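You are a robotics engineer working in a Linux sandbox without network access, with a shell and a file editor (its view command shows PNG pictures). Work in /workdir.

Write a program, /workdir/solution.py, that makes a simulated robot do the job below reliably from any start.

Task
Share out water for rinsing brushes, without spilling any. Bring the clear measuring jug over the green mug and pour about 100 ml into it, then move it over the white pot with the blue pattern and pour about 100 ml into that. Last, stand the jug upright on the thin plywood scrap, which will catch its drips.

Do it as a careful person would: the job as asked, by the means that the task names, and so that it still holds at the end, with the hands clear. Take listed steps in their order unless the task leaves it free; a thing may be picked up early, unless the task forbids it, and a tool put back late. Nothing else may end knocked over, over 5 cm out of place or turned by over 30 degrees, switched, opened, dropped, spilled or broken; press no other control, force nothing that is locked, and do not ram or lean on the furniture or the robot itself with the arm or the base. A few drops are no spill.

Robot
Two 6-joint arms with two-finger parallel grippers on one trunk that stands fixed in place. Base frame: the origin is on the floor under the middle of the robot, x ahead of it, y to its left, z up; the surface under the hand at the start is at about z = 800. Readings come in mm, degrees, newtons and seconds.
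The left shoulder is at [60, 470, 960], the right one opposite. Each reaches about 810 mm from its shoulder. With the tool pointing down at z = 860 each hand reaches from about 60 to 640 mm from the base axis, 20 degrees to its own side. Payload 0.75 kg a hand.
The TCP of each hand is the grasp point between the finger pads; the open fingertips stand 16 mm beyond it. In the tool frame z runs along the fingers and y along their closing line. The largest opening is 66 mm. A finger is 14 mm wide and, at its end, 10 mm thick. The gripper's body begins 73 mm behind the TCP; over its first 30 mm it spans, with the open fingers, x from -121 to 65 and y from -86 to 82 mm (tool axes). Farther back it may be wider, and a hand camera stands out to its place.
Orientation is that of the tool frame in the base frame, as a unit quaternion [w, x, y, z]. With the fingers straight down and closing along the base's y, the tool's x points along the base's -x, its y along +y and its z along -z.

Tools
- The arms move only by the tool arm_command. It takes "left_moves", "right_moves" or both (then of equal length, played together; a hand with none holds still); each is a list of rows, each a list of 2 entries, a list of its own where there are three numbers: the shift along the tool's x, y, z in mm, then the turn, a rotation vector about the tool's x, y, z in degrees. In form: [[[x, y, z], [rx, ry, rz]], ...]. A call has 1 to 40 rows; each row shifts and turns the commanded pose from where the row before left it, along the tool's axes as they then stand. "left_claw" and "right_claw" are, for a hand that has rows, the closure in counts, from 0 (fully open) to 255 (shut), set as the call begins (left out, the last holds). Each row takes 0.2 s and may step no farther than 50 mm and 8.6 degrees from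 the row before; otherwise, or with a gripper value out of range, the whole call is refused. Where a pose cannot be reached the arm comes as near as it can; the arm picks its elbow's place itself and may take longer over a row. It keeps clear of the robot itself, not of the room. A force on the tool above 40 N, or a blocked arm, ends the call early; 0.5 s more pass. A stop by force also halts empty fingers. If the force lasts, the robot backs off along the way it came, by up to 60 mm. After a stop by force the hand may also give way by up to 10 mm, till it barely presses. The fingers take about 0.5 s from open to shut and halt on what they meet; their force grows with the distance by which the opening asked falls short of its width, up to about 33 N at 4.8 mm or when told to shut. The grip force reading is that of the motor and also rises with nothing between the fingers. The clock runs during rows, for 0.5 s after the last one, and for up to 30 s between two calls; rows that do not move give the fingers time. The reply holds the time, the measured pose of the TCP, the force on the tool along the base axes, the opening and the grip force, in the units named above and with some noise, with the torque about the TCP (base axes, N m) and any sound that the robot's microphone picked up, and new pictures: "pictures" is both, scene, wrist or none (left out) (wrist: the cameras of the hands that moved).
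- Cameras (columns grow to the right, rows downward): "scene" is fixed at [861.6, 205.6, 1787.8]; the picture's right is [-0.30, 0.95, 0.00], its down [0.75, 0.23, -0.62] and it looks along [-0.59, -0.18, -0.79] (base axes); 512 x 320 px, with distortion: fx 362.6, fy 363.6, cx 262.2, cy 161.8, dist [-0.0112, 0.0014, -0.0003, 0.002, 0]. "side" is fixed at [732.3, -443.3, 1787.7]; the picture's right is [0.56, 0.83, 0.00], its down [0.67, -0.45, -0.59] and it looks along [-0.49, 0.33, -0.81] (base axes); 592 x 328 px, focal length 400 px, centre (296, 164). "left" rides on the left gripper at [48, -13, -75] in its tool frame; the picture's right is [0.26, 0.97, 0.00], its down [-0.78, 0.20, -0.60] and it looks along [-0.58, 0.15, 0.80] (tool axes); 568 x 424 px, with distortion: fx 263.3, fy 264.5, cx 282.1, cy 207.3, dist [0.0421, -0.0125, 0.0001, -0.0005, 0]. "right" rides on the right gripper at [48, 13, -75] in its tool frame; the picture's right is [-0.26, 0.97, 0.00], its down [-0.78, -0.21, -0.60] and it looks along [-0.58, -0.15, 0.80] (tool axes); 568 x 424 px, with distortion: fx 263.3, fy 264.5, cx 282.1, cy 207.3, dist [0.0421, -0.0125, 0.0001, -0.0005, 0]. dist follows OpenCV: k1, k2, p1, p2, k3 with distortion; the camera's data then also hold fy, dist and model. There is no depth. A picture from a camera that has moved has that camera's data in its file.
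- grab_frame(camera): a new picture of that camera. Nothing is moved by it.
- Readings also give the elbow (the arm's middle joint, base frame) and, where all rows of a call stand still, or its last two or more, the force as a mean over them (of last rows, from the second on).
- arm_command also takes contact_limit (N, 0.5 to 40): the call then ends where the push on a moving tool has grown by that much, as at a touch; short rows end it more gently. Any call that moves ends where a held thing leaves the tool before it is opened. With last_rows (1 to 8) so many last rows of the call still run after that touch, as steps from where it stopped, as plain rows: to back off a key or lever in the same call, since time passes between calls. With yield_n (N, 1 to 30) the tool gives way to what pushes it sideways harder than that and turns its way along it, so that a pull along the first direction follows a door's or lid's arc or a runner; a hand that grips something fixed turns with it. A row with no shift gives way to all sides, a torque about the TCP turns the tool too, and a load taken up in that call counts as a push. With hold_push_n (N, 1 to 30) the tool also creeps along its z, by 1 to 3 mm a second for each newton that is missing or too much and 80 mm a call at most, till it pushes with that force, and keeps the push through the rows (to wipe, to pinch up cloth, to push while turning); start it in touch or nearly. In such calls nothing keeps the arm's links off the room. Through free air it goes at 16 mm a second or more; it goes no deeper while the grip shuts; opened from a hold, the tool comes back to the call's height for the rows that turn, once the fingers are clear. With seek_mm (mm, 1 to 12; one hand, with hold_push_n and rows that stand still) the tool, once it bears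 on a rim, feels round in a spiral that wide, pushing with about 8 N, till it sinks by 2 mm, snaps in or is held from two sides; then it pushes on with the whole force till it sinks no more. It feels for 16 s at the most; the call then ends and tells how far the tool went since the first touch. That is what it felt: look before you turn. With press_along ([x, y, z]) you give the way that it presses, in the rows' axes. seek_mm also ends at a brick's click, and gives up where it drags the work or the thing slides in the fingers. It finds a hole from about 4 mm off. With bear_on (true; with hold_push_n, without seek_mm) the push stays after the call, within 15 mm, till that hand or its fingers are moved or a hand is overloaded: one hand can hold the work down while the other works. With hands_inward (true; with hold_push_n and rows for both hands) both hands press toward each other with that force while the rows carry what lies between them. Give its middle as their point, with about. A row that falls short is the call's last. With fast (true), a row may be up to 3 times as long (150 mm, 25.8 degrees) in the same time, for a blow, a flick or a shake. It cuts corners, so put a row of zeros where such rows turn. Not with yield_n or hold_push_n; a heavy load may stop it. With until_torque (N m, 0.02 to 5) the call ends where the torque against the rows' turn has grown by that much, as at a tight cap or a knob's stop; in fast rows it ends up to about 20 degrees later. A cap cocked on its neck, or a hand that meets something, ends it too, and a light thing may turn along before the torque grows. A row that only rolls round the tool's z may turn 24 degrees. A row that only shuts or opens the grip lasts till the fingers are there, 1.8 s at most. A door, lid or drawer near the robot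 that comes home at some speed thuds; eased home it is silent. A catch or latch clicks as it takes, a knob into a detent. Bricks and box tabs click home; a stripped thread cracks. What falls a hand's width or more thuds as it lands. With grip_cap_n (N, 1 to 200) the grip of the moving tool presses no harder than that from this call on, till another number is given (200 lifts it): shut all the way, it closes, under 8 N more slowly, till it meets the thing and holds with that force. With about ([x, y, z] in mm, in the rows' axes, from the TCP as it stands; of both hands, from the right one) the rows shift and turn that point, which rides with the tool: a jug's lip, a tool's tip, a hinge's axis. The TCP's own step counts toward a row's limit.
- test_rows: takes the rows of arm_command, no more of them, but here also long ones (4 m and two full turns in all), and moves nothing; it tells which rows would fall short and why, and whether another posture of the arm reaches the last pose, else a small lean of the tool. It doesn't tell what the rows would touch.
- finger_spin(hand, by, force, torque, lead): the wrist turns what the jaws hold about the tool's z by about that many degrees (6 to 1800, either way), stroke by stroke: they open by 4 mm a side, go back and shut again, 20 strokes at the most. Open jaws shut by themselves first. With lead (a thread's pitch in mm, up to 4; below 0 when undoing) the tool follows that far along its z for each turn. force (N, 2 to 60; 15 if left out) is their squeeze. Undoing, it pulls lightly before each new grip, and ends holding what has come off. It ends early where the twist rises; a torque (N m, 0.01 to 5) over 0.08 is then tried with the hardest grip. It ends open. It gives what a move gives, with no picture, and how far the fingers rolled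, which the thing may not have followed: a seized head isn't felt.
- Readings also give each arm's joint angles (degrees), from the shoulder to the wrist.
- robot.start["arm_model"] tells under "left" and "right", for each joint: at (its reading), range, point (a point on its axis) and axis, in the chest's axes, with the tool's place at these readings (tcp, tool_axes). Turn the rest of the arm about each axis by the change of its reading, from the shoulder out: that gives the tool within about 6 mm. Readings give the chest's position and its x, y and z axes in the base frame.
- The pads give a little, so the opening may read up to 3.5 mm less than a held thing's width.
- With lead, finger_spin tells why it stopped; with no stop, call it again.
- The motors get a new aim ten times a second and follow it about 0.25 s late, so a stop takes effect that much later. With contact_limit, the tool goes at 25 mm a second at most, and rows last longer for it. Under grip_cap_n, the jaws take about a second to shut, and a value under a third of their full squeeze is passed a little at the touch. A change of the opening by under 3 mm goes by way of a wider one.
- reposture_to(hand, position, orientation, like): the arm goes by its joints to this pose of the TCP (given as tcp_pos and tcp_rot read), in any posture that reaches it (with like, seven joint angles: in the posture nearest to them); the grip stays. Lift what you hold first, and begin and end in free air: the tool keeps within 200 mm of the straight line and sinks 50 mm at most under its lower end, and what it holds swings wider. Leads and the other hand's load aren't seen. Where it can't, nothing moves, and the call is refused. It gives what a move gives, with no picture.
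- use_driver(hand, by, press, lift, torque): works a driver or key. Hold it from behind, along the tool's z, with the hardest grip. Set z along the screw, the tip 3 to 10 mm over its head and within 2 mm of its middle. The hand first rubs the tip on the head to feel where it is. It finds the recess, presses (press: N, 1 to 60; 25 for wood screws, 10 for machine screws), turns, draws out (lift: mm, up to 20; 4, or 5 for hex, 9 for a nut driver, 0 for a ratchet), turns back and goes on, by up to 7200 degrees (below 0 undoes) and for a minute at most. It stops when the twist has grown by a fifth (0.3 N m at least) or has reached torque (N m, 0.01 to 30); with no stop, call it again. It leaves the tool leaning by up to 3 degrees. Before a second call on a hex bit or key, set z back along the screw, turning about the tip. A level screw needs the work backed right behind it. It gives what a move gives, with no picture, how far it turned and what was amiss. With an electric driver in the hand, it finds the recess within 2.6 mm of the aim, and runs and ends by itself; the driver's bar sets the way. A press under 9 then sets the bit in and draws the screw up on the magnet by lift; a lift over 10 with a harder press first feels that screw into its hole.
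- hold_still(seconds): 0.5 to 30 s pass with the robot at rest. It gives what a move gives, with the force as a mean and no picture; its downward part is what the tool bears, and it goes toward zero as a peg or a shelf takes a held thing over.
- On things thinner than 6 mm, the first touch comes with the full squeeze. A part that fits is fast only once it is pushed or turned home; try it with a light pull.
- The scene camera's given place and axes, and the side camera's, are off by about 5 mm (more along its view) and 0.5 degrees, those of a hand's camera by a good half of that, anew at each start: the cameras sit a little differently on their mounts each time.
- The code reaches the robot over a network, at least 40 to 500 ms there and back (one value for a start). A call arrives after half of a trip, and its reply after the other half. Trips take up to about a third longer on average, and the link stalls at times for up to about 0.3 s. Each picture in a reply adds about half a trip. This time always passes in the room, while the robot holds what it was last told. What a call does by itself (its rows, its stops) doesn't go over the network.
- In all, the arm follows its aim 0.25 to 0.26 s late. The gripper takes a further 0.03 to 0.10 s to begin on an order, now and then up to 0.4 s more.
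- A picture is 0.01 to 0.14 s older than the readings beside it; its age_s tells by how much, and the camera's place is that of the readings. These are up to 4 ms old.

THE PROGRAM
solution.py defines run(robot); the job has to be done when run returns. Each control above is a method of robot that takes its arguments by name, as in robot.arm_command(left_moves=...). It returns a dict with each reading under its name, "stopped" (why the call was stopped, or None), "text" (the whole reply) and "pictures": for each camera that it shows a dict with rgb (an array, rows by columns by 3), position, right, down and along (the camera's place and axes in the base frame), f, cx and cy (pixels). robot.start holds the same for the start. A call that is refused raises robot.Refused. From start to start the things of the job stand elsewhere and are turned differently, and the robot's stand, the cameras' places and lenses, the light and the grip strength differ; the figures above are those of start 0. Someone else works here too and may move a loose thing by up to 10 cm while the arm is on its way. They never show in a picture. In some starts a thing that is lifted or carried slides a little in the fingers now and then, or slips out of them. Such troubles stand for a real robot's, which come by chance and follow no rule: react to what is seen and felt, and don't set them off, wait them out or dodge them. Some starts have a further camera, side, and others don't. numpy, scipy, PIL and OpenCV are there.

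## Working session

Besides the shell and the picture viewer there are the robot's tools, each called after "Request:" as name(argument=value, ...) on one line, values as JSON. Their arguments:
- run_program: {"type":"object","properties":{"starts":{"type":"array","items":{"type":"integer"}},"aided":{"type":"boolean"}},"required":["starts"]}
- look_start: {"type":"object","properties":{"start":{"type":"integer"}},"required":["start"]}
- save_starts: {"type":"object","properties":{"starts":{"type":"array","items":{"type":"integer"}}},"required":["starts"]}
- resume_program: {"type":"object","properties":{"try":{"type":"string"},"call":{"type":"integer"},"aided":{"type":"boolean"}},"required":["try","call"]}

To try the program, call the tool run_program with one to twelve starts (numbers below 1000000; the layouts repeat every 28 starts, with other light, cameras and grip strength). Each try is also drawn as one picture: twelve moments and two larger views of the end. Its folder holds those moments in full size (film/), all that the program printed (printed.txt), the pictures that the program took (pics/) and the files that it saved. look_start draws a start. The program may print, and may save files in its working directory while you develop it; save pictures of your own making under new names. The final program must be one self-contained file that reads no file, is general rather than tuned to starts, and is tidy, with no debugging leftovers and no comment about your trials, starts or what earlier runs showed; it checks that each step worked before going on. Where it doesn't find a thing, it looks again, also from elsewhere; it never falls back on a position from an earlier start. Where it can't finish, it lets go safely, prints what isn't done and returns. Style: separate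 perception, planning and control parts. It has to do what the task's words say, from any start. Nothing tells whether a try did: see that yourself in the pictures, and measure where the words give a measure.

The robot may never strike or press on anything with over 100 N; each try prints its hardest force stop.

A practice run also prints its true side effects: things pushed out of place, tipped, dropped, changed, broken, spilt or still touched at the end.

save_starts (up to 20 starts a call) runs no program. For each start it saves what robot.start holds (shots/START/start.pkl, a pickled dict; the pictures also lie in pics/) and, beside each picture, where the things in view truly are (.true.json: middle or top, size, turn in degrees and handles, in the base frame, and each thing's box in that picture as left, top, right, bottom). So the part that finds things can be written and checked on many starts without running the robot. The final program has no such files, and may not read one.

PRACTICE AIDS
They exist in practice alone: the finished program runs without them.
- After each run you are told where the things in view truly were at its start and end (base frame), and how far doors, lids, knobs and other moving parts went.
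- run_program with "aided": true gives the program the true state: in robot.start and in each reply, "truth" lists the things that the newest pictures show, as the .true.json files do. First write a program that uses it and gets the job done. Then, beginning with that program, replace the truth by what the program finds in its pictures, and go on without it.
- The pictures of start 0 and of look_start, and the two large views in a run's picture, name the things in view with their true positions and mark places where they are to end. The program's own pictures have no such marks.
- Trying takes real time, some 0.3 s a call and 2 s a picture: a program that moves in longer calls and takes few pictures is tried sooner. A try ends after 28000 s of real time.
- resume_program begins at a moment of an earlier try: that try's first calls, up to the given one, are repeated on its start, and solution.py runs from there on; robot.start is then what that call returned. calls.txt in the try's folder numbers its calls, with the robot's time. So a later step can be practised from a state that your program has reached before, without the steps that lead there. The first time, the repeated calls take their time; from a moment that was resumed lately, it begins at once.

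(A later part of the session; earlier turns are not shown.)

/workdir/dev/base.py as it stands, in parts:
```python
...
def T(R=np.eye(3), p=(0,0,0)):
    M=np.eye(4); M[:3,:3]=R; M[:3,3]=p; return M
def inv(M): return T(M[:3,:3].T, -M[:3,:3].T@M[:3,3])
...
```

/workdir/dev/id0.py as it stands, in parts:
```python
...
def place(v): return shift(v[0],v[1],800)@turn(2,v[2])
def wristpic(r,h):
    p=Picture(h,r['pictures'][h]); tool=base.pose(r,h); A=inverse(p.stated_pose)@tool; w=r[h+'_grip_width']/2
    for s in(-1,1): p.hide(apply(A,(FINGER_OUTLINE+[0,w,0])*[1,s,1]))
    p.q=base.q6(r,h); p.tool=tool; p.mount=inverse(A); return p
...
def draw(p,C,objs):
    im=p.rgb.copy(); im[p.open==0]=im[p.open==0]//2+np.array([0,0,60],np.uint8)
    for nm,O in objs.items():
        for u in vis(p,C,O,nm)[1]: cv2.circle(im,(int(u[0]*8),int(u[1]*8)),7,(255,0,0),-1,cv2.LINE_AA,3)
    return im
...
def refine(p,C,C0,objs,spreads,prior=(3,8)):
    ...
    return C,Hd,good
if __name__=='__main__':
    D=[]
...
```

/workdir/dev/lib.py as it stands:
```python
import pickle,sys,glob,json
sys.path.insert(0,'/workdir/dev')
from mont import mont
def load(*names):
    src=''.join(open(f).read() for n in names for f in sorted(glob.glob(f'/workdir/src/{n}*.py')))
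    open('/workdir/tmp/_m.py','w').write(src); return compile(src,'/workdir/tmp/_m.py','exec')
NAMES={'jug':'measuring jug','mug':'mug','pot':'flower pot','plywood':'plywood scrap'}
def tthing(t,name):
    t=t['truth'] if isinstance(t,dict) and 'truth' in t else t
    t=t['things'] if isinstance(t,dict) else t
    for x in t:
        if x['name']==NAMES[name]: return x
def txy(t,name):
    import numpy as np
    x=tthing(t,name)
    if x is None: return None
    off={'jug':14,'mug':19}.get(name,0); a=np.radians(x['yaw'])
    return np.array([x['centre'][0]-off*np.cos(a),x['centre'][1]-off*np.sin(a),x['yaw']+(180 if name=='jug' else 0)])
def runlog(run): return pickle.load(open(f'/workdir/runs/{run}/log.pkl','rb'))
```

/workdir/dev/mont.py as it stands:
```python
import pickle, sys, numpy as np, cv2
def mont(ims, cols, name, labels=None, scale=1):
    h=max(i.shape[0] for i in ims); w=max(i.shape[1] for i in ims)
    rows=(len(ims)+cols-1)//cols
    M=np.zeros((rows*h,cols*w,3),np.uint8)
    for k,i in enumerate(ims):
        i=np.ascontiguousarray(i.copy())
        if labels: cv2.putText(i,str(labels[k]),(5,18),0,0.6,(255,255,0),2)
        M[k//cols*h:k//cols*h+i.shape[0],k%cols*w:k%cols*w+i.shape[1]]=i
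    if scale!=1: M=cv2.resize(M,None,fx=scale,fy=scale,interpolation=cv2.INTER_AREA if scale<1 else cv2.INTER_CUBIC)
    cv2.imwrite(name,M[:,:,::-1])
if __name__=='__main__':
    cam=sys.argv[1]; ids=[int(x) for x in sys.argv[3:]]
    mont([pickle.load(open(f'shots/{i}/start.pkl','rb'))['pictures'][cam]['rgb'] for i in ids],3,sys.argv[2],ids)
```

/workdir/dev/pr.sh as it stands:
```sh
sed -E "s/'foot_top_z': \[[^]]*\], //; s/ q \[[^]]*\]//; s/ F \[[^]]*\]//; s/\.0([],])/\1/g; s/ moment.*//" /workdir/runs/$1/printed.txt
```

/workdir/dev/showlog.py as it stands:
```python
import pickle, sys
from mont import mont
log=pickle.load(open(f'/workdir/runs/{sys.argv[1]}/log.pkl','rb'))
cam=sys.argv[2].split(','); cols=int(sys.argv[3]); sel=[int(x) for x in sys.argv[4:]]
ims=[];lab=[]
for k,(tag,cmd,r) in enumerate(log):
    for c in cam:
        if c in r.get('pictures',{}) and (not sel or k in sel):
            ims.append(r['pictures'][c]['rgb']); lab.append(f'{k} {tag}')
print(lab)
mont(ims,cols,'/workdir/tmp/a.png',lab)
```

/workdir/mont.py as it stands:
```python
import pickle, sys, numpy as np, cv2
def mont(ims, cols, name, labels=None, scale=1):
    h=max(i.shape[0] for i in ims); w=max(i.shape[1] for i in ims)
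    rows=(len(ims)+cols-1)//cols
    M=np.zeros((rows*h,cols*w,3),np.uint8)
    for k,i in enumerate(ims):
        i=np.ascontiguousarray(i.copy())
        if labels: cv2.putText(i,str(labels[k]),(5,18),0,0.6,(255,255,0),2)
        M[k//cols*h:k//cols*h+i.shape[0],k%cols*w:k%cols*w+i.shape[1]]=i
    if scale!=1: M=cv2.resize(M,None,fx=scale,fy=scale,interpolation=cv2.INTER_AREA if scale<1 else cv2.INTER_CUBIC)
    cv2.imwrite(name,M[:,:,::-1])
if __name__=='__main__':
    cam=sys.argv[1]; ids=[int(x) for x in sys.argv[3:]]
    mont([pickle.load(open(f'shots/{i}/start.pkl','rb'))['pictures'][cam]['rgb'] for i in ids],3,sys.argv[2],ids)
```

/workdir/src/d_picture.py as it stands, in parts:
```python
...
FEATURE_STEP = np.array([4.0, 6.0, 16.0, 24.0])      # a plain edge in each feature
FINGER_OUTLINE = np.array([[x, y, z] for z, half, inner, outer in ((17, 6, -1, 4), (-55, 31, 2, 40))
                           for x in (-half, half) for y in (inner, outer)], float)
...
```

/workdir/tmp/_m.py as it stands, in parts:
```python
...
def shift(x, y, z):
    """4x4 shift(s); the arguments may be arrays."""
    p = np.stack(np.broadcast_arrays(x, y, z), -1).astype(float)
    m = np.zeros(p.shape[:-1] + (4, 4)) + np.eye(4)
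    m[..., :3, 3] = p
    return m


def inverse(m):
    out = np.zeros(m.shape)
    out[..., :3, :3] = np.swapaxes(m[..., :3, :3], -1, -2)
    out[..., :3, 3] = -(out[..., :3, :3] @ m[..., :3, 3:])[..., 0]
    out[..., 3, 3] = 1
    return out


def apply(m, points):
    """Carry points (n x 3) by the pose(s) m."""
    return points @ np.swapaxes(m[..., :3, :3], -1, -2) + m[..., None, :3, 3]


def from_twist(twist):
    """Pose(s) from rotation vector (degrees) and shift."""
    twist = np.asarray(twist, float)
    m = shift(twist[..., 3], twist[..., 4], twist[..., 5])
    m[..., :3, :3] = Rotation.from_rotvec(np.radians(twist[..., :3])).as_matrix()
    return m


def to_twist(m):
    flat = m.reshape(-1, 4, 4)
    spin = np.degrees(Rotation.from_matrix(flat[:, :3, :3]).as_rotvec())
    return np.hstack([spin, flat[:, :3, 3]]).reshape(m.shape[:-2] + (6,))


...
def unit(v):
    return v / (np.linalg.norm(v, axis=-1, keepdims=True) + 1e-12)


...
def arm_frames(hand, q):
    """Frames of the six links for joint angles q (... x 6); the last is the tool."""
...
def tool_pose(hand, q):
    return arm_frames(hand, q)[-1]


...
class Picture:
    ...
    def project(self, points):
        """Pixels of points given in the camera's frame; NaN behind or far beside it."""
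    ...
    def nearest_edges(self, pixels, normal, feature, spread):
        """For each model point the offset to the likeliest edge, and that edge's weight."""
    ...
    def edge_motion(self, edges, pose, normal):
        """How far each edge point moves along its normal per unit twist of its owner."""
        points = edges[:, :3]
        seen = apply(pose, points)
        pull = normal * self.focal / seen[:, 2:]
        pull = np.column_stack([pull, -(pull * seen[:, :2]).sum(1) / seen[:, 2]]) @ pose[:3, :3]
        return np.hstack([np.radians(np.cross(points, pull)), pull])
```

View /workdir/tmp/a.png

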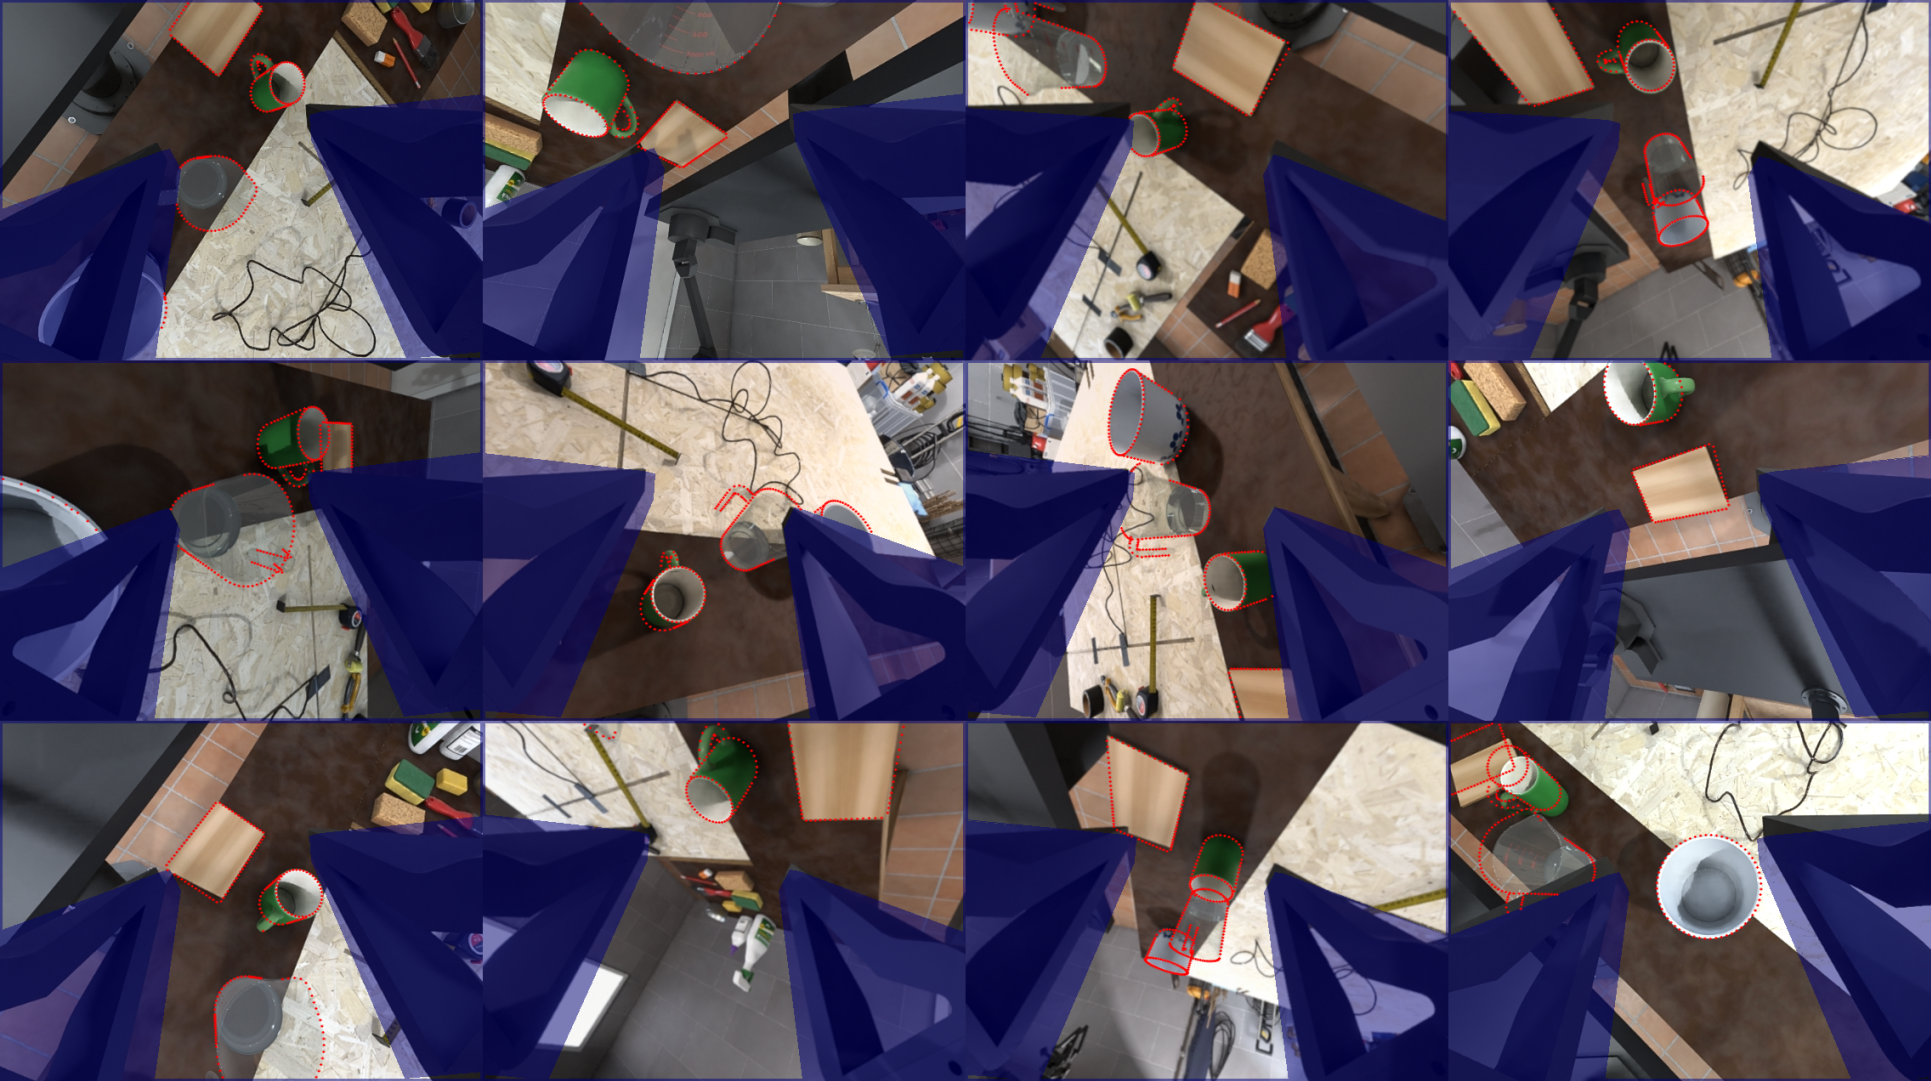

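```bash
cd /workdir/dev; sed -i 's/((17, 6, -1, 4), (-55, 31, 2, 40))/((18, 8, -1, 5), (-55, 33, 4, 40))/' ../src/d_picture.py; cat > id1.py <<'E'
from id0 import *
from scipy.optimize import least_squares
MASS=[(1,.79,(20,0,200)),(2,.32,(105,0,0)),(3,.41,(50,0,0)),(4,.115,(40,0,10)),(5,.7,(-15,0,-100))]
def torques(h,q):
    F=arm_frames(h,q); s=MIRROR[h]; ax=[F[0][:3,2]*s,F[1][:3,1],F[2][:3,1],F[3][:3,0]*s,F[4][:3,1],F[5][:3,2]*s]; t=np.zeros(6)
    for i,m,c in MASS:
        p=apply(F[i],np.array([c],float))[0]
        for j in range(i+1): t[j]+=np.cross(p-F[j][:3,3],[0,0,-9.81e-3*m])@ax[j]
    return t
def prep(D):
    for d in D:
        p=wristpic(d['r'],d['h']); d.update(q=p.q,mount=p.mount,tool=p.tool,tau=torques(d['h'],p.q),C0=p.stated_pose)
        w,V=np.linalg.eigh(np.linalg.inv(np.linalg.inv(d['H']+1e-6*np.eye(6))*2+np.diag([.1**2]*3+[.7**2]*3))); d['L']=(V*np.sqrt(np.maximum(w,0))).T
def fitmodel(D,feats,verbose=True,base6=False):
    groups=sorted({(d['run'],d['h']) for d in D}); gi=np.array([groups.index((d['run'],d['h'])) for d in D])
    # linear model: camera twist = A @ x
    ns=0; rowsA=[]; ys=[]; nf=len(feats(D[0])); per=12+(6 if base6 else 0)
    for d,g in zip(D,gi):
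        A=np.zeros((6,per*len(groups)+nf)); h=d['h']; C0=tool_pose(h,d['q'])@d['mount']
        Jq=np.array([to_twist(inverse(C0)@tool_pose(h,d['q']+e*.01)@d['mount'])/.01 for e in np.eye(6)]).T
        A[:,per*g:per*g+6]=Jq; A[:,per*g+6:per*g+12]=np.eye(6)
        if base6:
            S=shift(*SHOULDER[h]); A[:,per*g+12:per*g+18]=np.array([to_twist(inverse(C0)@S@from_twist(e*.01)@inverse(S)@C0)/.01 for e in np.eye(6)]).T
        for i,(j,v) in enumerate(feats(d)): A[:,per*len(groups)+i]=Jq[:,j]*v
        rowsA.append(A); ys.append(to_twist(inverse(d['C0'])@d['C']))
    sig=np.r_[np.tile([3]*6+[.4]*3+[2.5]*3+([1]*3+[5]*3 if base6 else []),len(groups)),[10]*nf]; w=np.ones(len(D))
    for it in range(15):
        H=np.diag(1/sig**2); b=np.zeros(len(sig))
        for A,y,d,k in zip(rowsA,ys,D,w): B=d['L']@A; H+=k*B.T@B; b+=k*B.T@(d['L']@y)
        x=np.linalg.solve(H,b); chi=np.array([((d['L']@(y-A@x))**2).sum() for A,y,d in zip(rowsA,ys,D)]); w=1/(1+chi/12)
    res=np.array([y-A@x for A,y in zip(rowsA,ys)])
    print('chi median',np.median(chi).round(1),'q80',np.quantile(chi,.8).round(1),'res MAD',(np.median(abs(res),0)*1.48).round(2),'feat',x[per*len(groups):].round(2))
    if verbose:
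        for i,g in enumerate(groups): print(g,x[per*i:per*i+per].round(1),np.median(chi[gi==i]).round(1))
    return [d['C0']@from_twist(A@x) for d,A in zip(D,rowsA)],chi,res
if __name__=='__main__':
    np.set_printoptions(suppress=True,linewidth=200)
    D=pickle.load(open(sys.argv[1],'rb')); prep(D)
    print(np.std([d['tau'] for d in D],0), np.std([to_twist(inverse(tool_pose(d['h'],d['q']))@d['tool']) for d in D],0))
    fitmodel(D,lambda d:[])
    fitmodel(D,lambda d:[(j,d['tau'][j]) for j in range(1,6)],0)
    fitmodel(D,lambda d:[(j,np.sign(d['tau'][j])) for j in range(3,6)],0)
    fitmodel(D,lambda d:[(j,np.sign(d['q'][j]-d['qprev'][j])) for j in range(6)],0)
    fitmodel(D,lambda d:[(j,d['tau'][j]) for j in range(1,6)]+[(j,np.sign(d['tau'][j])) for j in range(3,6)]+[(j,np.sign(d['q'][j]-d['qprev'][j])) for j in range(6)])
    fitmodel(D,lambda d:[(j,d['tau'][j]) for j in range(1,6)],1,True)
E
python id1.py id0.pkl
```

```text
[0.         1.85669321 0.25455058 0.30400292 0.19855954 0.04567931] [0.05987122 0.06078924 0.07565172 0.38067705 0.41728585 0.29281789]
chi median 42.9 q80 95.0 res MAD [0.64 0.53 0.49 4.61 5.35 3.19] feat []
('009_start12', 'left') [-1.   0.8 -0.9  2.5  1.1 -2.8 -0.1  0.2  0.1  2.6  3.2 -3.8] 40.8
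('009_start12', 'right') [-1.5 -0.6  0.6  4.1 -0.4 -1.  -0.1  0.2  0.   2.9 -0.5  0.6] 38.7
('009_start21', 'left') [-1.1  0.2 -0.1  4.  -1.3  3.1  0.1  0.  -0.1  1.1  8.  -6.2] 45.1
('009_start21', 'right') [ 1.9  0.4 -0.1 -5.4 -0.1 -1.5  0.   0.4  0.1  3.4  1.4  3.8] 39.1
('009_start3', 'left') [-0.  -0.7  0.4  1.1 -1.2  3.5  0.2  0.1 -0.   0.7  0.2 -0.8] 60.1
('009_start3', 'right') [ 0.8 -0.4  0.7 -2.  -1.4  1.8  0.2 -0.1 -0.1  0.4  0.7 -0. ] 31.2
('009_start9', 'left') [-1.   1.3 -1.4  2.2  1.2 -0.8 -0.2  0.   0.1 -3.1  0.5  2.1] 30.5
('009_start9', 'right') [ 2.2 -1.3  1.7 -3.9 -3.5  2.9 -0.1  0.3  0.3  1.3  4.7  4.2] 65.1
chi median 43.3 q80 96.1 res MAD [0.65 0.52 0.45 4.55 5.4  3.15] feat [ 0.01 -0.13  0.35  0.09  0.87]
chi median 42.7 q80 95.1 res MAD [0.64 0.51 0.45 4.58 5.35 3.2 ] feat [0.08 0.01 0.  ]
chi median 43.2 q80 96.0 res MAD [0.65 0.52 0.47 4.67 5.25 3.19] feat [-0.02  0.    0.   -0.03  0.03 -0.02]
chi median 42.4 q80 96.0 res MAD [0.64 0.53 0.44 4.51 5.33 3.02] feat [ 0.01 -0.15  0.34  0.11  2.62  0.    0.01 -0.08 -0.02 -0.01  0.02 -0.    0.02 -0.03]
('009_start12', 'left') [-1.   0.7 -0.3  2.6  1.2 -2.9 -0.2  0.2  0.1  2.6  3.1 -3.3] 45.2
('009_start12', 'right') [-1.5 -0.7  1.3  4.2 -0.4 -1.  -0.1  0.2  0.   3.  -0.6  1.2] 38.7
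('009_start21', 'left') [-1.1  0.1  0.5  4.  -1.3  3.1  0.1  0.1 -0.1  1.   8.2 -6.1] 42.0
('009_start21', 'right') [ 1.8  0.3  0.4 -5.3 -0.1 -1.6  0.   0.4  0.2  3.3  1.3  4.2] 41.2
('009_start3', 'left') [-0.1 -0.8  1.   1.2 -1.2  3.4  0.2  0.1 -0.   0.7  0.1 -0.7] 62.0
('009_start3', 'right') [ 0.8 -0.6  1.3 -2.  -1.4  1.7  0.2 -0.1 -0.1  0.5  0.7  0.2] 28.6
('009_start9', 'left') [-1.2  1.1 -0.7  2.4  1.3 -1.1 -0.3  0.1  0.2 -3.1 -0.6  2. ] 36.3
('009_start9', 'right') [ 2.2 -1.3  2.3 -3.8 -3.5  2.9 -0.1  0.3  0.3  1.2  4.8  4.5] 55.2
chi median 26.5 q80 61.1 res MAD [0.48 0.4  0.34 2.89 4.18 2.71] feat [ 0.   -0.06  0.2   0.23  0.66]
('009_start12', 'left') [-0.6  0.6 -0.2  2.6  0.8 -2.5 -0.1  0.2  0.1  2.2  1.  -0.2  0.   0.2  0.1  3.9  3.6  7.9] 25.6
('009_start12', 'right') [-1.2 -0.   0.4  3.8 -0.5 -1.1  0.   0.2  0.1  2.6 -0.5  3.6  0.6  0.2 -0.1 -2.5 -2.8  0.5] 37.7
('009_start21', 'left') [-1.1  0.1 -0.2  3.9 -1.6  2.8  0.2  0.  -0.1  1.8  6.   0.1  0.5  0.9  0.1 -5.3  4.2 11.3] 24.4
('009_start21', 'right') [ 1.5 -0.7  0.7 -5.4 -0.  -1.7  0.1  0.4  0.2  2.8  1.9  3.5 -0.4  0.8  0.2  2.3  3.5  2.3] 26.1
('009_start3', 'left') [-0.4 -1.2  0.2  1.4 -1.2  3.2  0.3  0.2  0.   0.6  1.  -0.3  0.8  0.1  0.  -4.3 -0.6 -1.5] 38.2
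('009_start3', 'right') [ 0.7 -0.7  0.7 -2.1 -1.3  1.6  0.3 -0.1 -0.  -0.1  1.4 -1.5 -0.   0.2  0.1 -1.1  0.5 -4.5] 19.1
('009_start9', 'left') [-0.3 -0.   0.4  1.9  0.7 -0.6 -0.   0.1  0.1 -2.   1.4  2.4 -0.2  0.9  0.   8.  -3.8  5.8] 0.4
('009_start9', 'right') [  1.   -0.2   0.   -3.6  -3.1   2.1  -0.2   0.1   0.1   0.9   4.7   5.4  -0.3   0.4   0.1 -13.2   0.8   0.3] 20.4
```

```bash
cd /workdir/dev; cat > id2.py <<'E'
from id1 import *
np.set_printoptions(suppress=True,linewidth=200)
D=pickle.load(open('id0.pkl','rb')); prep(D)
pred,chi,res=fitmodel(D,lambda d:[],0,True)
for d,C in zip(D,pred):
    d['p']=wristpic(d['r'],d['h']); d['p'].features=d['p'].features.astype(np.float32)
    C2,H2,g2=refine(d['p'],C,C,d['objs'],[5,4,3,2,2,1.5,1.5,1,1],(1.5,6))
    if sum(g[0] for g in g2.values())>sum(g[0] for g in d['good'].values()): d.update(C=C2,H=H2,good=g2)
G.update(mhb=27,pn=3)
FREE={'jug':['R1','R0','rho','S','sw','hx','hb','hr','hy','ht'],'mug':['mr','mrho','mring','mz','mhx','mhz','mha','mhb','mht','mhy'],'pot':['pr','pz','pr1','pr0','prho'],'plywood':['pl','pw','ph','pn']}
keys=[k for v in FREE.values() for k in v]; runs=sorted({d['run'] for d in D}); ng=len(keys)+len(runs)*12; G0=dict(G)
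OB={r:{n:txy(runlog(r)[0][2],n) for n in SHAPES} for r in runs}; OB0={r:{n:v.copy() for n,v in o.items()} for r,o in OB.items()}
for it,sp in enumerate([2,2,1.5,1.5,1.2,1,1,1,1]):
    HG=np.zeros((ng,ng)); bG=np.zeros(ng); back=[]; tot={n:[0,0] for n in SHAPES}
    for d in D:
        p=d['p']; H=np.zeros((ng+6,)*2); b=np.zeros(ng+6); d['objs']={n:place(v) for n,v in OB[d['run']].items()}
        for oi,(nm,O) in enumerate(d['objs'].items()):
            e,u,n,A,idx=vis(p,d['C'],O,nm)
            if len(e)<8: continue
            off,w=p.nearest_edges(u,n,e[:,9],sp); Jo=p.edge_motion(e,A,n); J=np.zeros((len(e),ng+6)); J[:,ng:]=Jo@adj(A)
            i0=len(keys)+runs.index(d['run'])*12+oi*3; J[:,i0:i0+2]=Jo[:,3:5]@O[:2,:2].T; J[:,i0+2]=Jo[:,2]
            for k in FREE[nm]:
                h=.01 if k!='sw' else .001; G[k]+=h; e2=SHAPES[nm](inverse(A)[:3,3])[idx]; G[k]-=h
                J[:,keys.index(k)]=np.nan_to_num(((p.project(apply(A,e2[:,:3]))-u)*n).sum(1)/h)
            s=max(sp/2,.5); tot[nm][0]+=((abs(off)<.8)&(w>.3)).sum(); tot[nm][1]+=len(e); w=w/(1+(off/s/1.5)**2)/s**2; H+=J.T@(w[:,None]*J); b+=J.T@(w*off)
        d['H']=H[ng:,ng:].copy(); Hc=np.linalg.inv(H[ng:,ng:]+np.diag([1/4]*3+[1/100]*3)); HG+=H[:ng,:ng]-H[:ng,ng:]@Hc@H[ng:,:ng]; bG+=b[:ng]-H[:ng,ng:]@Hc@b[ng:]; back.append((Hc,H[ng:,:ng],b[ng:]))
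    cur=np.r_[[G[k]-G0[k] for k in keys],np.concatenate([OB[r][n]-OB0[r][n] for r in runs for n in SHAPES])]
    P=np.r_[[1/(.05 if k=='sw' else .02 if k in('mz','pz','ph') else 3)**2 for k in keys],np.tile([40,40,40],len(runs)*4)]
    x=np.linalg.solve(HG+np.diag(P),bG-P*cur)
    for k,v in zip(keys,x): G[k]+=v
    for i,r in enumerate(runs):
        for oi,n in enumerate(SHAPES): OB[r][n]=OB[r][n]+x[len(keys)+i*12+oi*3:][:3]
    for d,(Hc,Hx,b) in zip(D,back): d['C']=d['C']@from_twist(Hc@(b-Hx@x))
    print({n:round(a/b,2) for n,(a,b) in tot.items()})
print({k:round(float(G[k]),2) for k in G})
for r in runs: print(r,{n:(OB[r][n]-OB0[r][n]).round(1).tolist() for n in SHAPES})
mont([draw(d['p'],d['C'],d['objs']) for d in D[3::15][:12]],4,'/workdir/tmp/a.png',scale=.85)
for d in D: d.pop('p')
pickle.dump(D,open('id2.pkl','wb'))
E
time python id2.py; python id1.py id2.pkl | grep chi
```

```text
chi median 26.6 q80 59.7 res MAD [0.48 0.41 0.34 3.02 4.24 2.83] feat []
{'jug': np.float64(0.47), 'mug': np.float64(0.55), 'pot': np.float64(0.62), 'plywood': np.float64(0.57)}
{'jug': np.float64(0.51), 'mug': np.float64(0.73), 'pot': np.float64(0.67), 'plywood': np.float64(0.74)}
{'jug': np.float64(0.52), 'mug': np.float64(0.77), 'pot': np.float64(0.68), 'plywood': np.float64(0.75)}
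{'jug': np.float64(0.53), 'mug': np.float64(0.78), 'pot': np.float64(0.68), 'plywood': np.float64(0.76)}
{'jug': np.float64(0.53), 'mug': np.float64(0.78), 'pot': np.float64(0.68), 'plywood': np.float64(0.76)}
{'jug': np.float64(0.53), 'mug': np.float64(0.78), 'pot': np.float64(0.68), 'plywood': np.float64(0.77)}
{'jug': np.float64(0.53), 'mug': np.float64(0.78), 'pot': np.float64(0.68), 'plywood': np.float64(0.77)}
{'jug': np.float64(0.54), 'mug': np.float64(0.79), 'pot': np.float64(0.67), 'plywood': np.float64(0.77)}
{'jug': np.float64(0.54), 'mug': np.float64(0.78), 'pot': np.float64(0.68), 'plywood': np.float64(0.77)}
{'R1': 59.66, 'R0': 49.81, 'rho': 3.75, 'S': 11.6, 'sw': 0.31, 'rw': 51.5, 'hx': 94.56, 'hb': 132.77, 'hr': 16.62, 'hend': 42.0, 'hy': 11.04, 'ht': 6.33, 'mr': 38.87, 'mrho': 7.72, 'mring': 38.98, 'mz': 94.58, 'mhx': 71.1, 'mhz': 54.93, 'mha': 30.95, 'mht': 4.54, 'mhy': 7.16, 'pr': 82.51, 'pz': 123.01, 'pr1': 82.2, 'pr0': 73.56, 'prho': 27.09, 'pl': 85.51, 'pw': 57.31, 'ph': 5.96, 'mhb': 30.8, 'pn': 4.18}
009_start12 {'jug': [-0.3, 1.0, -0.1], 'mug': [-0.3, -1.3, 0.3], 'pot': [0.2, -0.6, 0.0], 'plywood': [0.4, 0.9, 1.0]}
009_start21 {'jug': [0.3, 1.2, -0.3], 'mug': [-0.2, 0.6, -0.2], 'pot': [-0.7, -0.0, 0.0], 'plywood': [0.5, -1.7, 0.9]}
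009_start3 {'jug': [-0.7, 0.2, 1.2], 'mug': [1.6, 0.6, -0.3], 'pot': [-0.1, -0.5, 0.0], 'plywood': [-0.7, -0.3, 0.5]}
009_start9 {'jug': [0.4, 0.3, -0.4], 'mug': [-0.1, 0.2, -0.1], 'pot': [-0.1, -0.7, 0.0], 'plywood': [-0.2, 0.2, 0.7]}
chi median 16.4 q80 40.3 res MAD [0.39 0.32 0.22 2.62 2.98 1.64] feat []
chi median 16.5 q80 40.0 res MAD [0.38 0.34 0.22 2.73 2.86 1.6 ] feat [ 0.01  0.03  0.26 -0.03  0.55]
chi median 16.6 q80 40.5 res MAD [0.37 0.31 0.21 2.63 2.91 1.58] feat [ 0.06 -0.04  0.01]
chi median 16.2 q80 40.1 res MAD [0.38 0.3  0.22 2.67 2.95 1.54] feat [ 0.    0.01 -0.01 -0.01 -0.03  0.02]
chi median 16.3 q80 39.1 res MAD [0.38 0.33 0.21 2.71 2.81 1.58] feat [ 0.01  0.01  0.26  0.01  0.83  0.   -0.04 -0.02  0.    0.   -0.01  0.   -0.03  0.02]
chi median 3.8 q80 11.8 res MAD [0.18 0.18 0.15 1.31 1.36 1.02] feat [-0.    0.02  0.09  0.03  0.15]
real	2m2.277s
user	2m0.211s
sys	0m2.045s
```

```bash
cd /workdir/dev; python id1.py id2.pkl | tail -9; cat > id3.py <<'E'
from id1 import *
np.set_printoptions(suppress=True,linewidth=200)
D=pickle.load(open('id2.pkl','rb')); prep(D)
def fit(sigq,sigb,sigm,sigl=0.001,sigs=0.001,sigt=.001,v=False):
    out=[];tot=0;chis=[]
    for g in sorted({(d['run'],d['h']) for d in D}):
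        S=[d for d in D if (d['run'],d['h'])==g]
        if len(S)<5: continue
        h=g[1]; B=shift(*SHOULDER[h])
        def model(d,x):
            q=d['q']+x[:6]+x[21:27]*(d['q']-[35,10,80,0,60,0])/57.3; F=arm_frames(h,q)
            M=F[-1].copy(); M[:3,3]+=x[18]*unit(F[2][:3,3]-F[1][:3,3])+x[19]*F[2][:3,0]+x[20]*M[:3,2]
            return B@from_twist(x[12:18])@inverse(B)@M@from_twist(x[27:33])@d['mount']@from_twist(x[6:12])
        sig=np.r_[[sigq]*6,[sigm[0]]*3,[sigm[1]]*3,[sigb[0]]*3,[sigb[1]]*3,[sigl]*3,[sigs]*6,[sigt]*3,[sigt*3]*3]
        def res(x): return np.concatenate([d['L']@to_twist(inverse(model(d,x*sig))@d['C']@inverse(d['C0'])@tool_pose(h,d['q'])@d['mount']) for d in S])
        x=np.zeros(len(sig))
        for it in range(5):
            r=res(x); 
            if it in(0,2): J=np.array([(res(x+e*.01)-r)/.01 for e in np.eye(len(x))]).T
            chi=(r.reshape(-1,6)**2).sum(1); w=np.repeat(1/(1+chi/12),6) if it else np.ones(len(r))*.3; H=J.T@(w[:,None]*J)+np.eye(len(x)); x-=np.linalg.solve(H,J.T@(w*r)+x)
        chi=(res(x).reshape(-1,6)**2).sum(1); chis+=list(chi); tot+=(12*np.log(1+chi/12)).sum()+x@x+np.linalg.slogdet(H)[1]
        if v:
            e=np.array([model(d,x*sig)[:3,3]*0+(model(d,x*sig)@inverse(d['mount']@from_twist((x*sig)[6:12])))[:3,3]-tool_pose(h,d['q'])[:3,3] for d in S])
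            print(g[0][-2:],h[0],(x*sig)[sig>.01].round(1),'tcp err',e.mean(0).round(0),e.std(0).round(0))
    print('evidence',round(tot),'median chi',np.median(chis).round(1),sigq,sigb,sigm,sigl,sigs,sigt)
fit(2.5,(.001,.001),(.3,2.5))
fit(2.5,(1,8),(.3,2.5))
fit(2.5,(.001,8),(.3,2.5),v=1)
fit(2.5,(.3,8),(.3,2.5))
fit(2.5,(.001,8),(.3,2.5),2)
fit(2.5,(.001,8),(.3,2.5),.001,.3)
E
python id3.py
```

```text
chi median 3.8 q80 11.8 res MAD [0.18 0.18 0.15 1.31 1.36 1.02] feat [-0.    0.02  0.09  0.03  0.15]
('009_start12', 'left') [-0.6  0.2 -0.1  2.6  0.9 -2.5 -0.1  0.2  0.2  1.7  2.  -0.2 -0.1 -0.1  0.1  4.5  1.8  2. ] 4.6
('009_start12', 'right') [-1.1 -0.3  0.   3.9 -0.4 -1.  -0.   0.2  0.1  2.7 -0.4  3.4  0.2  0.3 -0.1 -0.6 -3.7  0.7] 5.1
('009_start21', 'left') [-0.9 -0.3 -0.   3.8 -1.6  3.1  0.3  0.  -0.1  1.8  6.9 -0.3 -0.   0.5  0.1 -2.5  5.1  2.6] 4.2
('009_start21', 'right') [ 1.4 -0.3 -0.1 -5.4  0.3 -1.8 -0.   0.3  0.1  3.   1.7  1.4 -0.5  0.3  0.2 -0.4  5.6  0.2] 3.4
('009_start3', 'left') [-0.3 -0.5 -0.2  1.1 -1.1  2.7  0.2  0.1 -0.   2.1  0.7 -1.  -0.1  0.4  0.  -3.2 -0.1  0.1] 3.1
('009_start3', 'right') [ 0.5 -0.4  0.3 -2.1 -1.3  1.8  0.1 -0.1 -0.   0.   0.5 -3.2 -0.3  0.   0.1 -3.6  3.3 -1.3] 3.8
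('009_start9', 'left') [-0.7 -0.6  0.5  2.2  0.8 -0.5 -0.   0.3  0.3 -2.2  1.1  3.5 -0.1  0.2  0.1  5.7 -3.8 -0.3] 0.3
('009_start9', 'right') [  1.1   0.1  -0.3  -3.6  -3.1   2.2  -0.1   0.1   0.1   1.1   5.1   4.4  -0.3  -0.    0.1 -12.3   1.3  -1.6] 4.0
evidence 2725 median chi 17.2 2.5 (0.001, 0.001) (0.3, 2.5) 0.001 0.001 0.001
evidence 1764 median chi 3.7 2.5 (1, 8) (0.3, 2.5) 0.001 0.001 0.001
12 l [-0.7  0.1  0.   2.6  0.9 -2.5 -0.1  0.2  0.2  1.7  1.9 -0.3  4.4  1.8  2.2] tcp err [2. 2. 1.] [1. 2. 4.]
12 r [-1.1 -0.4  0.3  4.1 -0.4 -0.8 -0.   0.2  0.1  3.1 -0.8  3.3  1.2 -4.9  0.3] tcp err [ 1. -4.  3.] [3. 3. 6.]
21 l [-0.8 -0.2  0.1  4.  -1.6  3.4  0.3 -0.  -0.1  1.2  6.5 -0.3 -0.6  6.2  2. ] tcp err [0. 3. 5.] [4. 5. 6.]
21 r [ 1.5  0.1  0.2 -5.7  0.2 -1.8 -0.1  0.3  0.2  2.8  1.5  1.  -0.4  7.5 -0.4] tcp err [-2.  5. -8.] [5. 5. 7.]
t3 l [-0.2 -0.3 -0.   1.2 -1.1  3.   0.2  0.1 -0.   2.   0.7 -0.8 -1.8  1.5 -0.4] tcp err [-1. -0.  4.] [2. 3. 2.]
t3 r [ 0.4 -0.2  0.4 -2.3 -1.3  1.7  0.1 -0.1 -0.1 -0.   0.5 -3.5 -4.2  4.5 -1.6] tcp err [-2.  4. -2.] [5. 2. 4.]
t9 r [  1.2   0.2  -0.1  -3.9  -3.    2.2  -0.2   0.1   0.1   1.2   5.    3.9 -12.8   3.3  -1.7] tcp err [-5.  5. -3.] [5. 5. 6.]
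evidence 1875 median chi 5.9 2.5 (0.001, 8) (0.3, 2.5) 0.001 0.001 0.001
evidence 1744 median chi 3.7 2.5 (0.3, 8) (0.3, 2.5) 0.001 0.001 0.001
evidence 1893 median chi 5.5 2.5 (0.001, 8) (0.3, 2.5) 2 0.001 0.001
evidence 1974 median chi 5.6 2.5 (0.001, 8) (0.3, 2.5) 0.001 0.3 0.001
```

```bash
cd /workdir/dev; python showlog.py 005_start18 left,right 3 | cut -c1-400; cp ../tmp/a.png ../tmp/b.png; bash pr.sh 006_start18 | sed -n 1,62p | cut -c1-175 | sed -n 28,58p
```

```text
['0 start', '0 start', '3 look', '5 grab', '7 grab', '9 grab', '11 r', '12 grab']
down           t=41.9 cmd [ 385.1 -169.4  894.4] err [1.3 0.5 4.6] rot [-0.1 -0.3  0.5] w 9.1 gf 33.7
    JUG {'centre': [389, -85, 878], 'yaw': -82, 'tilt': 5, 'handles': [[400, -164, 892]]}
    exp [373. -89. 884.] tilt 0.6 handle [ 384. -169.  891.]
down           t=43.7 cmd [ 385.1 -169.4  886.4] err [1.6 0.6 5.2] rot [-0.1 -0.3  1. ] w 9.7 gf 32.5
    JUG {'centre': [390, -84, 874], 'yaw': -82, 'tilt': 2, 'handles': [[401, -163, 884]]}
    exp [374. -89. 877.] tilt 0.9 handle [ 384. -169.  883.]
open           t=46.5 cmd [ 385.1 -169.4  886.4] err [1.5 0.3 4.9] rot [-0.1 -0.3  1. ] w 40.2 gf 0.1
out            t=48.9 cmd [ 328.3 -177.4  926.6] err [ 1.   0.8 -4.3] rot [ 0.3  0.3 -0.3] w 40.2 gf 0.0
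    JUG {'centre': [391, -83, 872], 'yaw': -83, 'tilt': 0, 'handles': [[400, -163, 880]]}
    exp [316. -97. 906.] tilt 0.4 handle [ 327. -177.  914.]
up             t=50.9 cmd [ 328.3 -177.4 1076.6] err [ -0.8  -0.7 -10.2] rot [ 0.6  0.5 -1.1] w 40.2 gf 0.2
above          t=56.3 cmd [ 401.1 -165.3 1132. ] err [-1.3  0.6 -0.6] rot [-0.1 -0.   0.2] w 55.2 gf 0.1
pre            t=58.3 cmd [ 401.1 -165.3  982. ] err [ 0.7  1.4 -5.3] rot [-0.9  0.3  0.2] w 55.2 gf 0.1
pre            t=59.5 cmd [ 400.6 -166.5  986.2] err [ 0.8  2.1 -9.6] rot [-1.   0.4  0.1] w 55.2 gf 0.1
pre            t=60.6 cmd [ 400.6 -166.5  986.2] err [ 0.5  1.8 -9.6] rot [-1.1  0.4  0.1] w 55.2 gf 0.1
in             t=63.1 cmd [ 400.3 -164.   916.2] err [0.6 1.1 5.8] rot [ 0.3 -0.4  0.2] w 55.2 gf 0.1
in             t=64.4 cmd [ 400.2 -164.   908.2] err [1.3 1.4 4.9] rot [ 0.3 -0.4  0.2] w 55.2 gf 0.0
    JUG {'centre': [391, -83, 872], 'yaw': -83, 'tilt': 0, 'handles': [[400, -163, 880]]}
    exp [392. -82. 874.] tilt 0.5 handle [ 402. -162.  881.]
close          t=66.7 cmd [ 400.2 -164.   908.2] err [0.8 1.5 4.4] rot [ 0.2 -0.3 -0.2] w 22.0 gf 32.5
    JUG {'centre': [390, -83, 873], 'yaw': -82, 'tilt': 1, 'handles': [[402, -163, 880]]}
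    exp [391. -82. 874.] tilt 0.4 handle [ 401. -162.  881.]
lift           t=69.8 cmd [ 400.2 -164.   988.2] err [ -1.4  -1.9 -24. ] rot [-2.6  1.8 -0. ] w 22.2 gf 32.6
    JUG {'centre': [388, -89, 920], 'yaw': -83, 'tilt': 4, 'handles': [[399, -168, 931]]}
    exp [387. -88. 922.] tilt 3.2 handle [ 397. -167.  932.]
wait           t=76.1 cmd [ 400.2 -164.   988.2] err [ -0.3  -1.6 -20.9] rot [-2.3  1.7 -0. ] w 22.2 gf 32.3
    JUG {'centre': [390, -89, 923], 'yaw': -83, 'tilt': 3, 'handles': [[400, -168, 934]]}
    exp [389. -87. 925.] tilt 2.8 handle [ 399. -167.  935.]
tilt0          t=78.5 cmd [ 400.2 -164.  1058.2] err [  1.7   0.6 -19. ] rot [-2.1  1.5  0.1] w 22.2 gf 33.1
    JUG {'centre': [393, -86, 995], 'yaw': -83, 'tilt': 3, 'handles': [[402, -165, 1006]]}
    exp [391. -85. 998.] tilt 2.6 handle [ 401. -164. 1007.]
```

View /workdir/tmp/b.png

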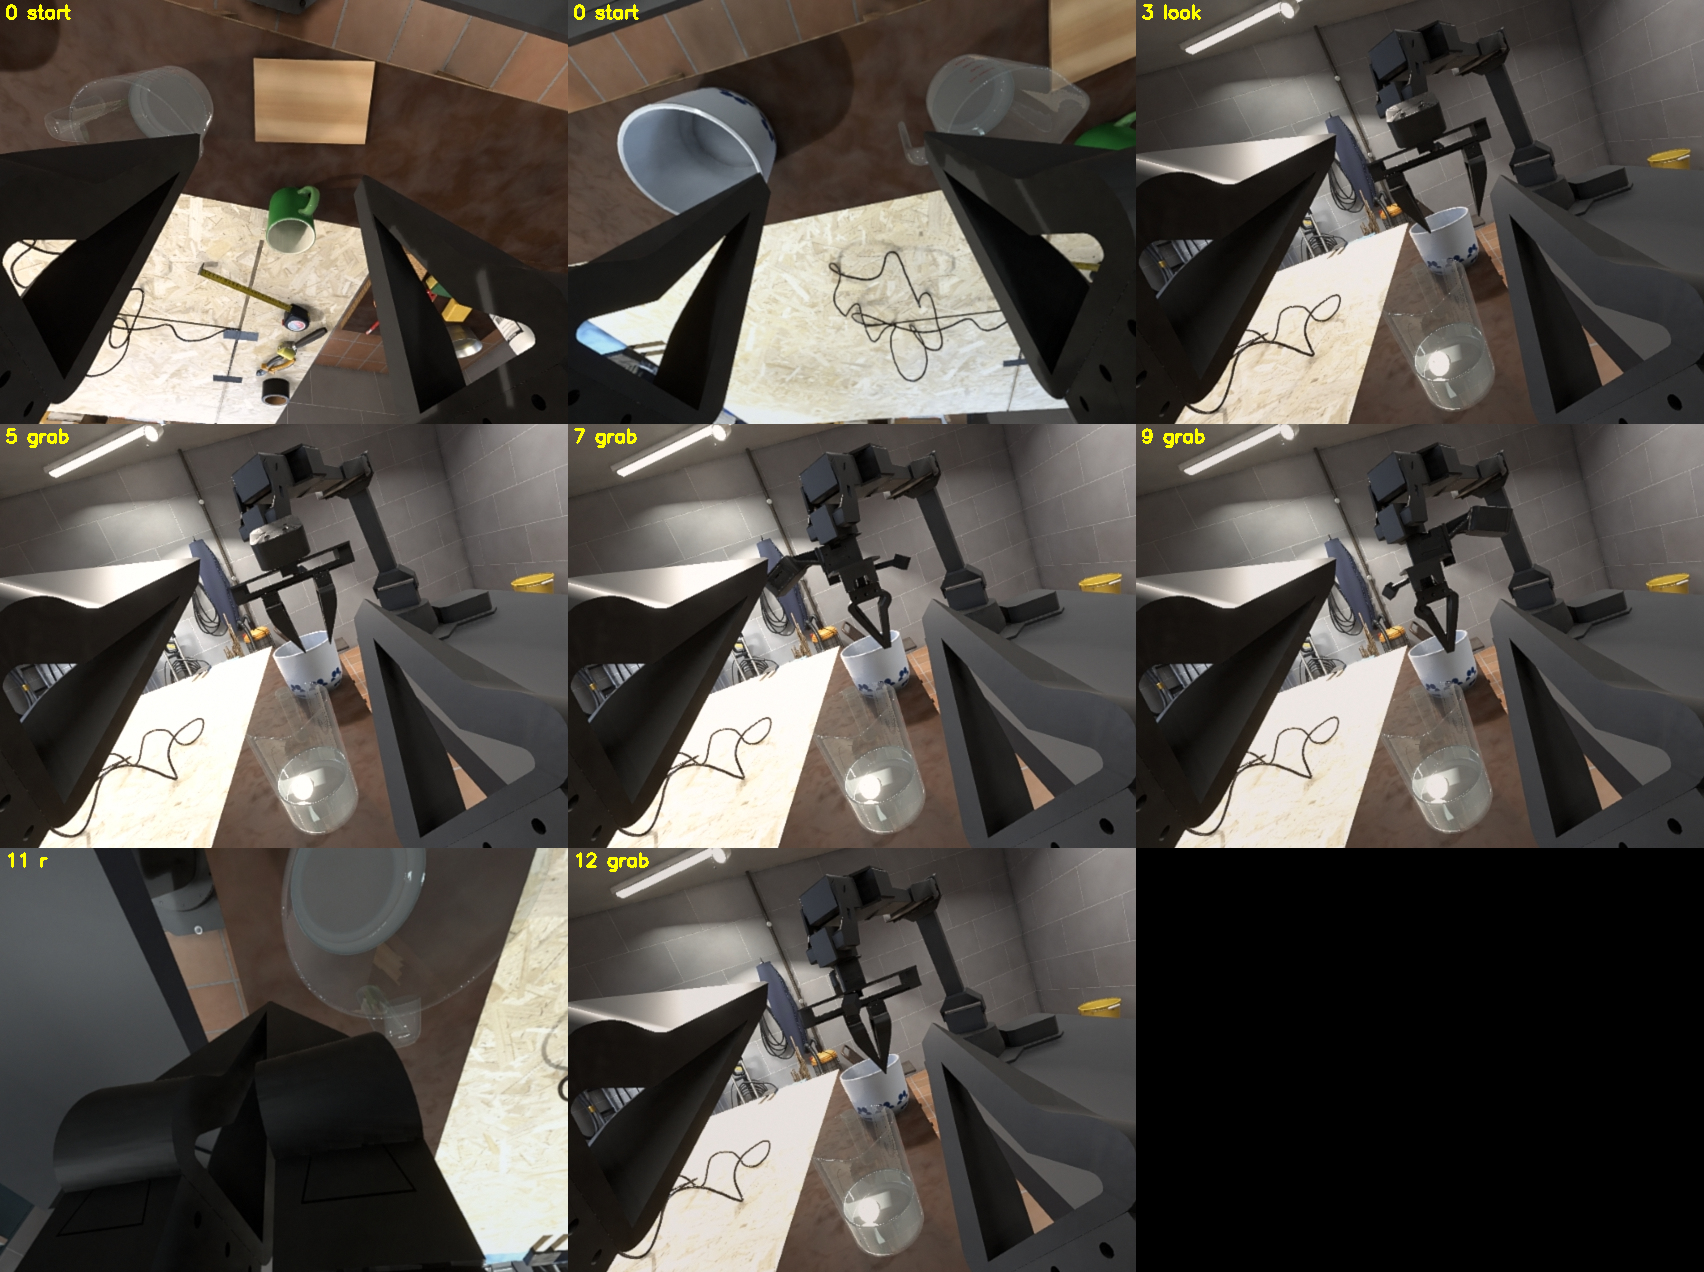

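```bash
cd /workdir/dev; cat e4.py; bash pr.sh 006_start18 | cut -c1-175 | sed -n 1,27p; python - <<'E'
from lib import *
import numpy as np, cv2
log=runlog('005_start18'); ims=[]
for k in (3,7,9,12):
    im=log[k][2]['pictures']['left']['rgb'][70:250,190:400].astype(float)
    ims.append(cv2.resize((255*np.clip(im/160,0,1)**.6).astype(np.uint8),None,fx=2.2,fy=2.2,interpolation=cv2.INTER_CUBIC))
mont(ims,4,'/workdir/tmp/a.png')
E
```

```text
from exp import *
def run(robot):
    g=Rig(robot)
    jgo(g,'left',[0,-30,95,0,100,0],'park')
    r=robot.start
    r=trial(g,'right',sgrasp(-1,35,90,3),40,r)
    r=trial(g,'right',bgrasp(88,112),55,r)
    r=trial(g,'right',bgrasp(45,100),55,r)
    g.save()
park           t=4.0 cmd [ 285.6  470.  1183.6] err [ 2.3  1.7 -2.2] rot [ 1.1  0.6 -0.4] w 66.0 gf 0.0
above          t=7.0 cmd [ 326.9 -179.4 1078.4] err [ 1.1  1.5 -5. ] rot [ 0.7  0.5 -0.5] w 39.8 gf 0.0
pre            t=9.2 cmd [ 326.9 -179.4  928.4] err [1.2 1.3 5.6] rot [-0.2 -0.5  0.6] w 39.8 gf 0.0
pre            t=10.4 cmd [ 325.9 -180.4  924. ] err [1.8 0.1 5.4] rot [-0.1 -0.5  0.7] w 39.8 gf 0.0
pre            t=11.4 cmd [ 325.9 -180.4  924. ] err [ 1.6 -0.1  5.1] rot [-0.1 -0.5  0.5] w 39.8 gf 0.0
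in             t=14.2 cmd [ 382.6 -172.4  883.8] err [-2.  -2.7  1.2] rot [ 0.2  0.1 -0.1] w 40.1 gf 0.1
in             t=15.4 cmd [ 385.1 -169.4  886.4] err [-1.5 -2.9  0.5] rot [0.2 0.1 0.1] w 39.8 gf 0.0
    JUG {'centre': [378, -84, 873], 'yaw': -76, 'tilt': 0, 'handles': [[397, -162, 880]]}
    exp [370. -93. 871.] tilt 0.1 handle [ 381. -173.  879.]
close          t=17.7 cmd [ 385.1 -169.4  886.4] err [-1.4 -2.1  0.6] rot [ 0.1  0.1 -0.1] w 9.6 gf 33.1
    JUG {'centre': [379, -88, 873], 'yaw': -77, 'tilt': 0, 'handles': [[397, -166, 880]]}
    exp [370. -92. 871.] tilt 0.1 handle [ 381. -172.  879.]
lift           t=20.9 cmd [ 385.1 -169.4  966.4] err [ -3.2  -3.1 -20.1] rot [ 1.1  1.9 -2.5] w 9.6 gf 33.1
    JUG {'centre': [385, -90, 917], 'yaw': -82, 'tilt': 11, 'handles': [[396, -167, 939]]}
    exp [367. -94. 927.] tilt 3.2 handle [ 379. -173.  938.]
wait           t=27.2 cmd [ 385.1 -169.4  966.4] err [ -2.4  -1.8 -17.3] rot [ 1.   1.6 -2.2] w 9.6 gf 33.1
    JUG {'centre': [386, -89, 921], 'yaw': -82, 'tilt': 10, 'handles': [[397, -166, 942]]}
    exp [368. -93. 930.] tilt 2.8 handle [ 380. -172.  941.]
tilt0          t=29.6 cmd [ 385.1 -169.4 1036.4] err [ -1.6  -0.9 -21.2] rot [ 1.2  1.9 -2.4] w 9.6 gf 33.4
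    JUG {'centre': [388, -88, 986], 'yaw': -82, 'tilt': 11, 'handles': [[399, -165, 1008]]}
    exp [369. -92. 996.] tilt 3.3 handle [ 381. -171. 1007.]
tilt38         t=33.6 cmd [ 385.1 -169.4 1036.4] err [-1.8 -2.5 -7. ] rot [-0.3  1.3 -0.9] w 9.6 gf 33.0
    JUG {'centre': [394, -121, 962], 'yaw': -82, 'tilt': 46, 'handles': [[400, -171, 1025]]}
    exp [ 372. -120.  967.] tilt 38.6 handle [ 381. -177. 1023.]
tilt0          t=37.5 cmd [ 385.1 -169.4 1036.4] err [  0.3   2.2 -14.3] rot [ 1.1  1.5 -2.6] w 9.6 gf 32.1
    JUG {'centre': [390, -85, 993], 'yaw': -82, 'tilt': 11, 'handles': [[401, -162, 1015]]}
    exp [ 371.  -89. 1002.] tilt 3.2 handle [ 383. -168. 1014.]
```

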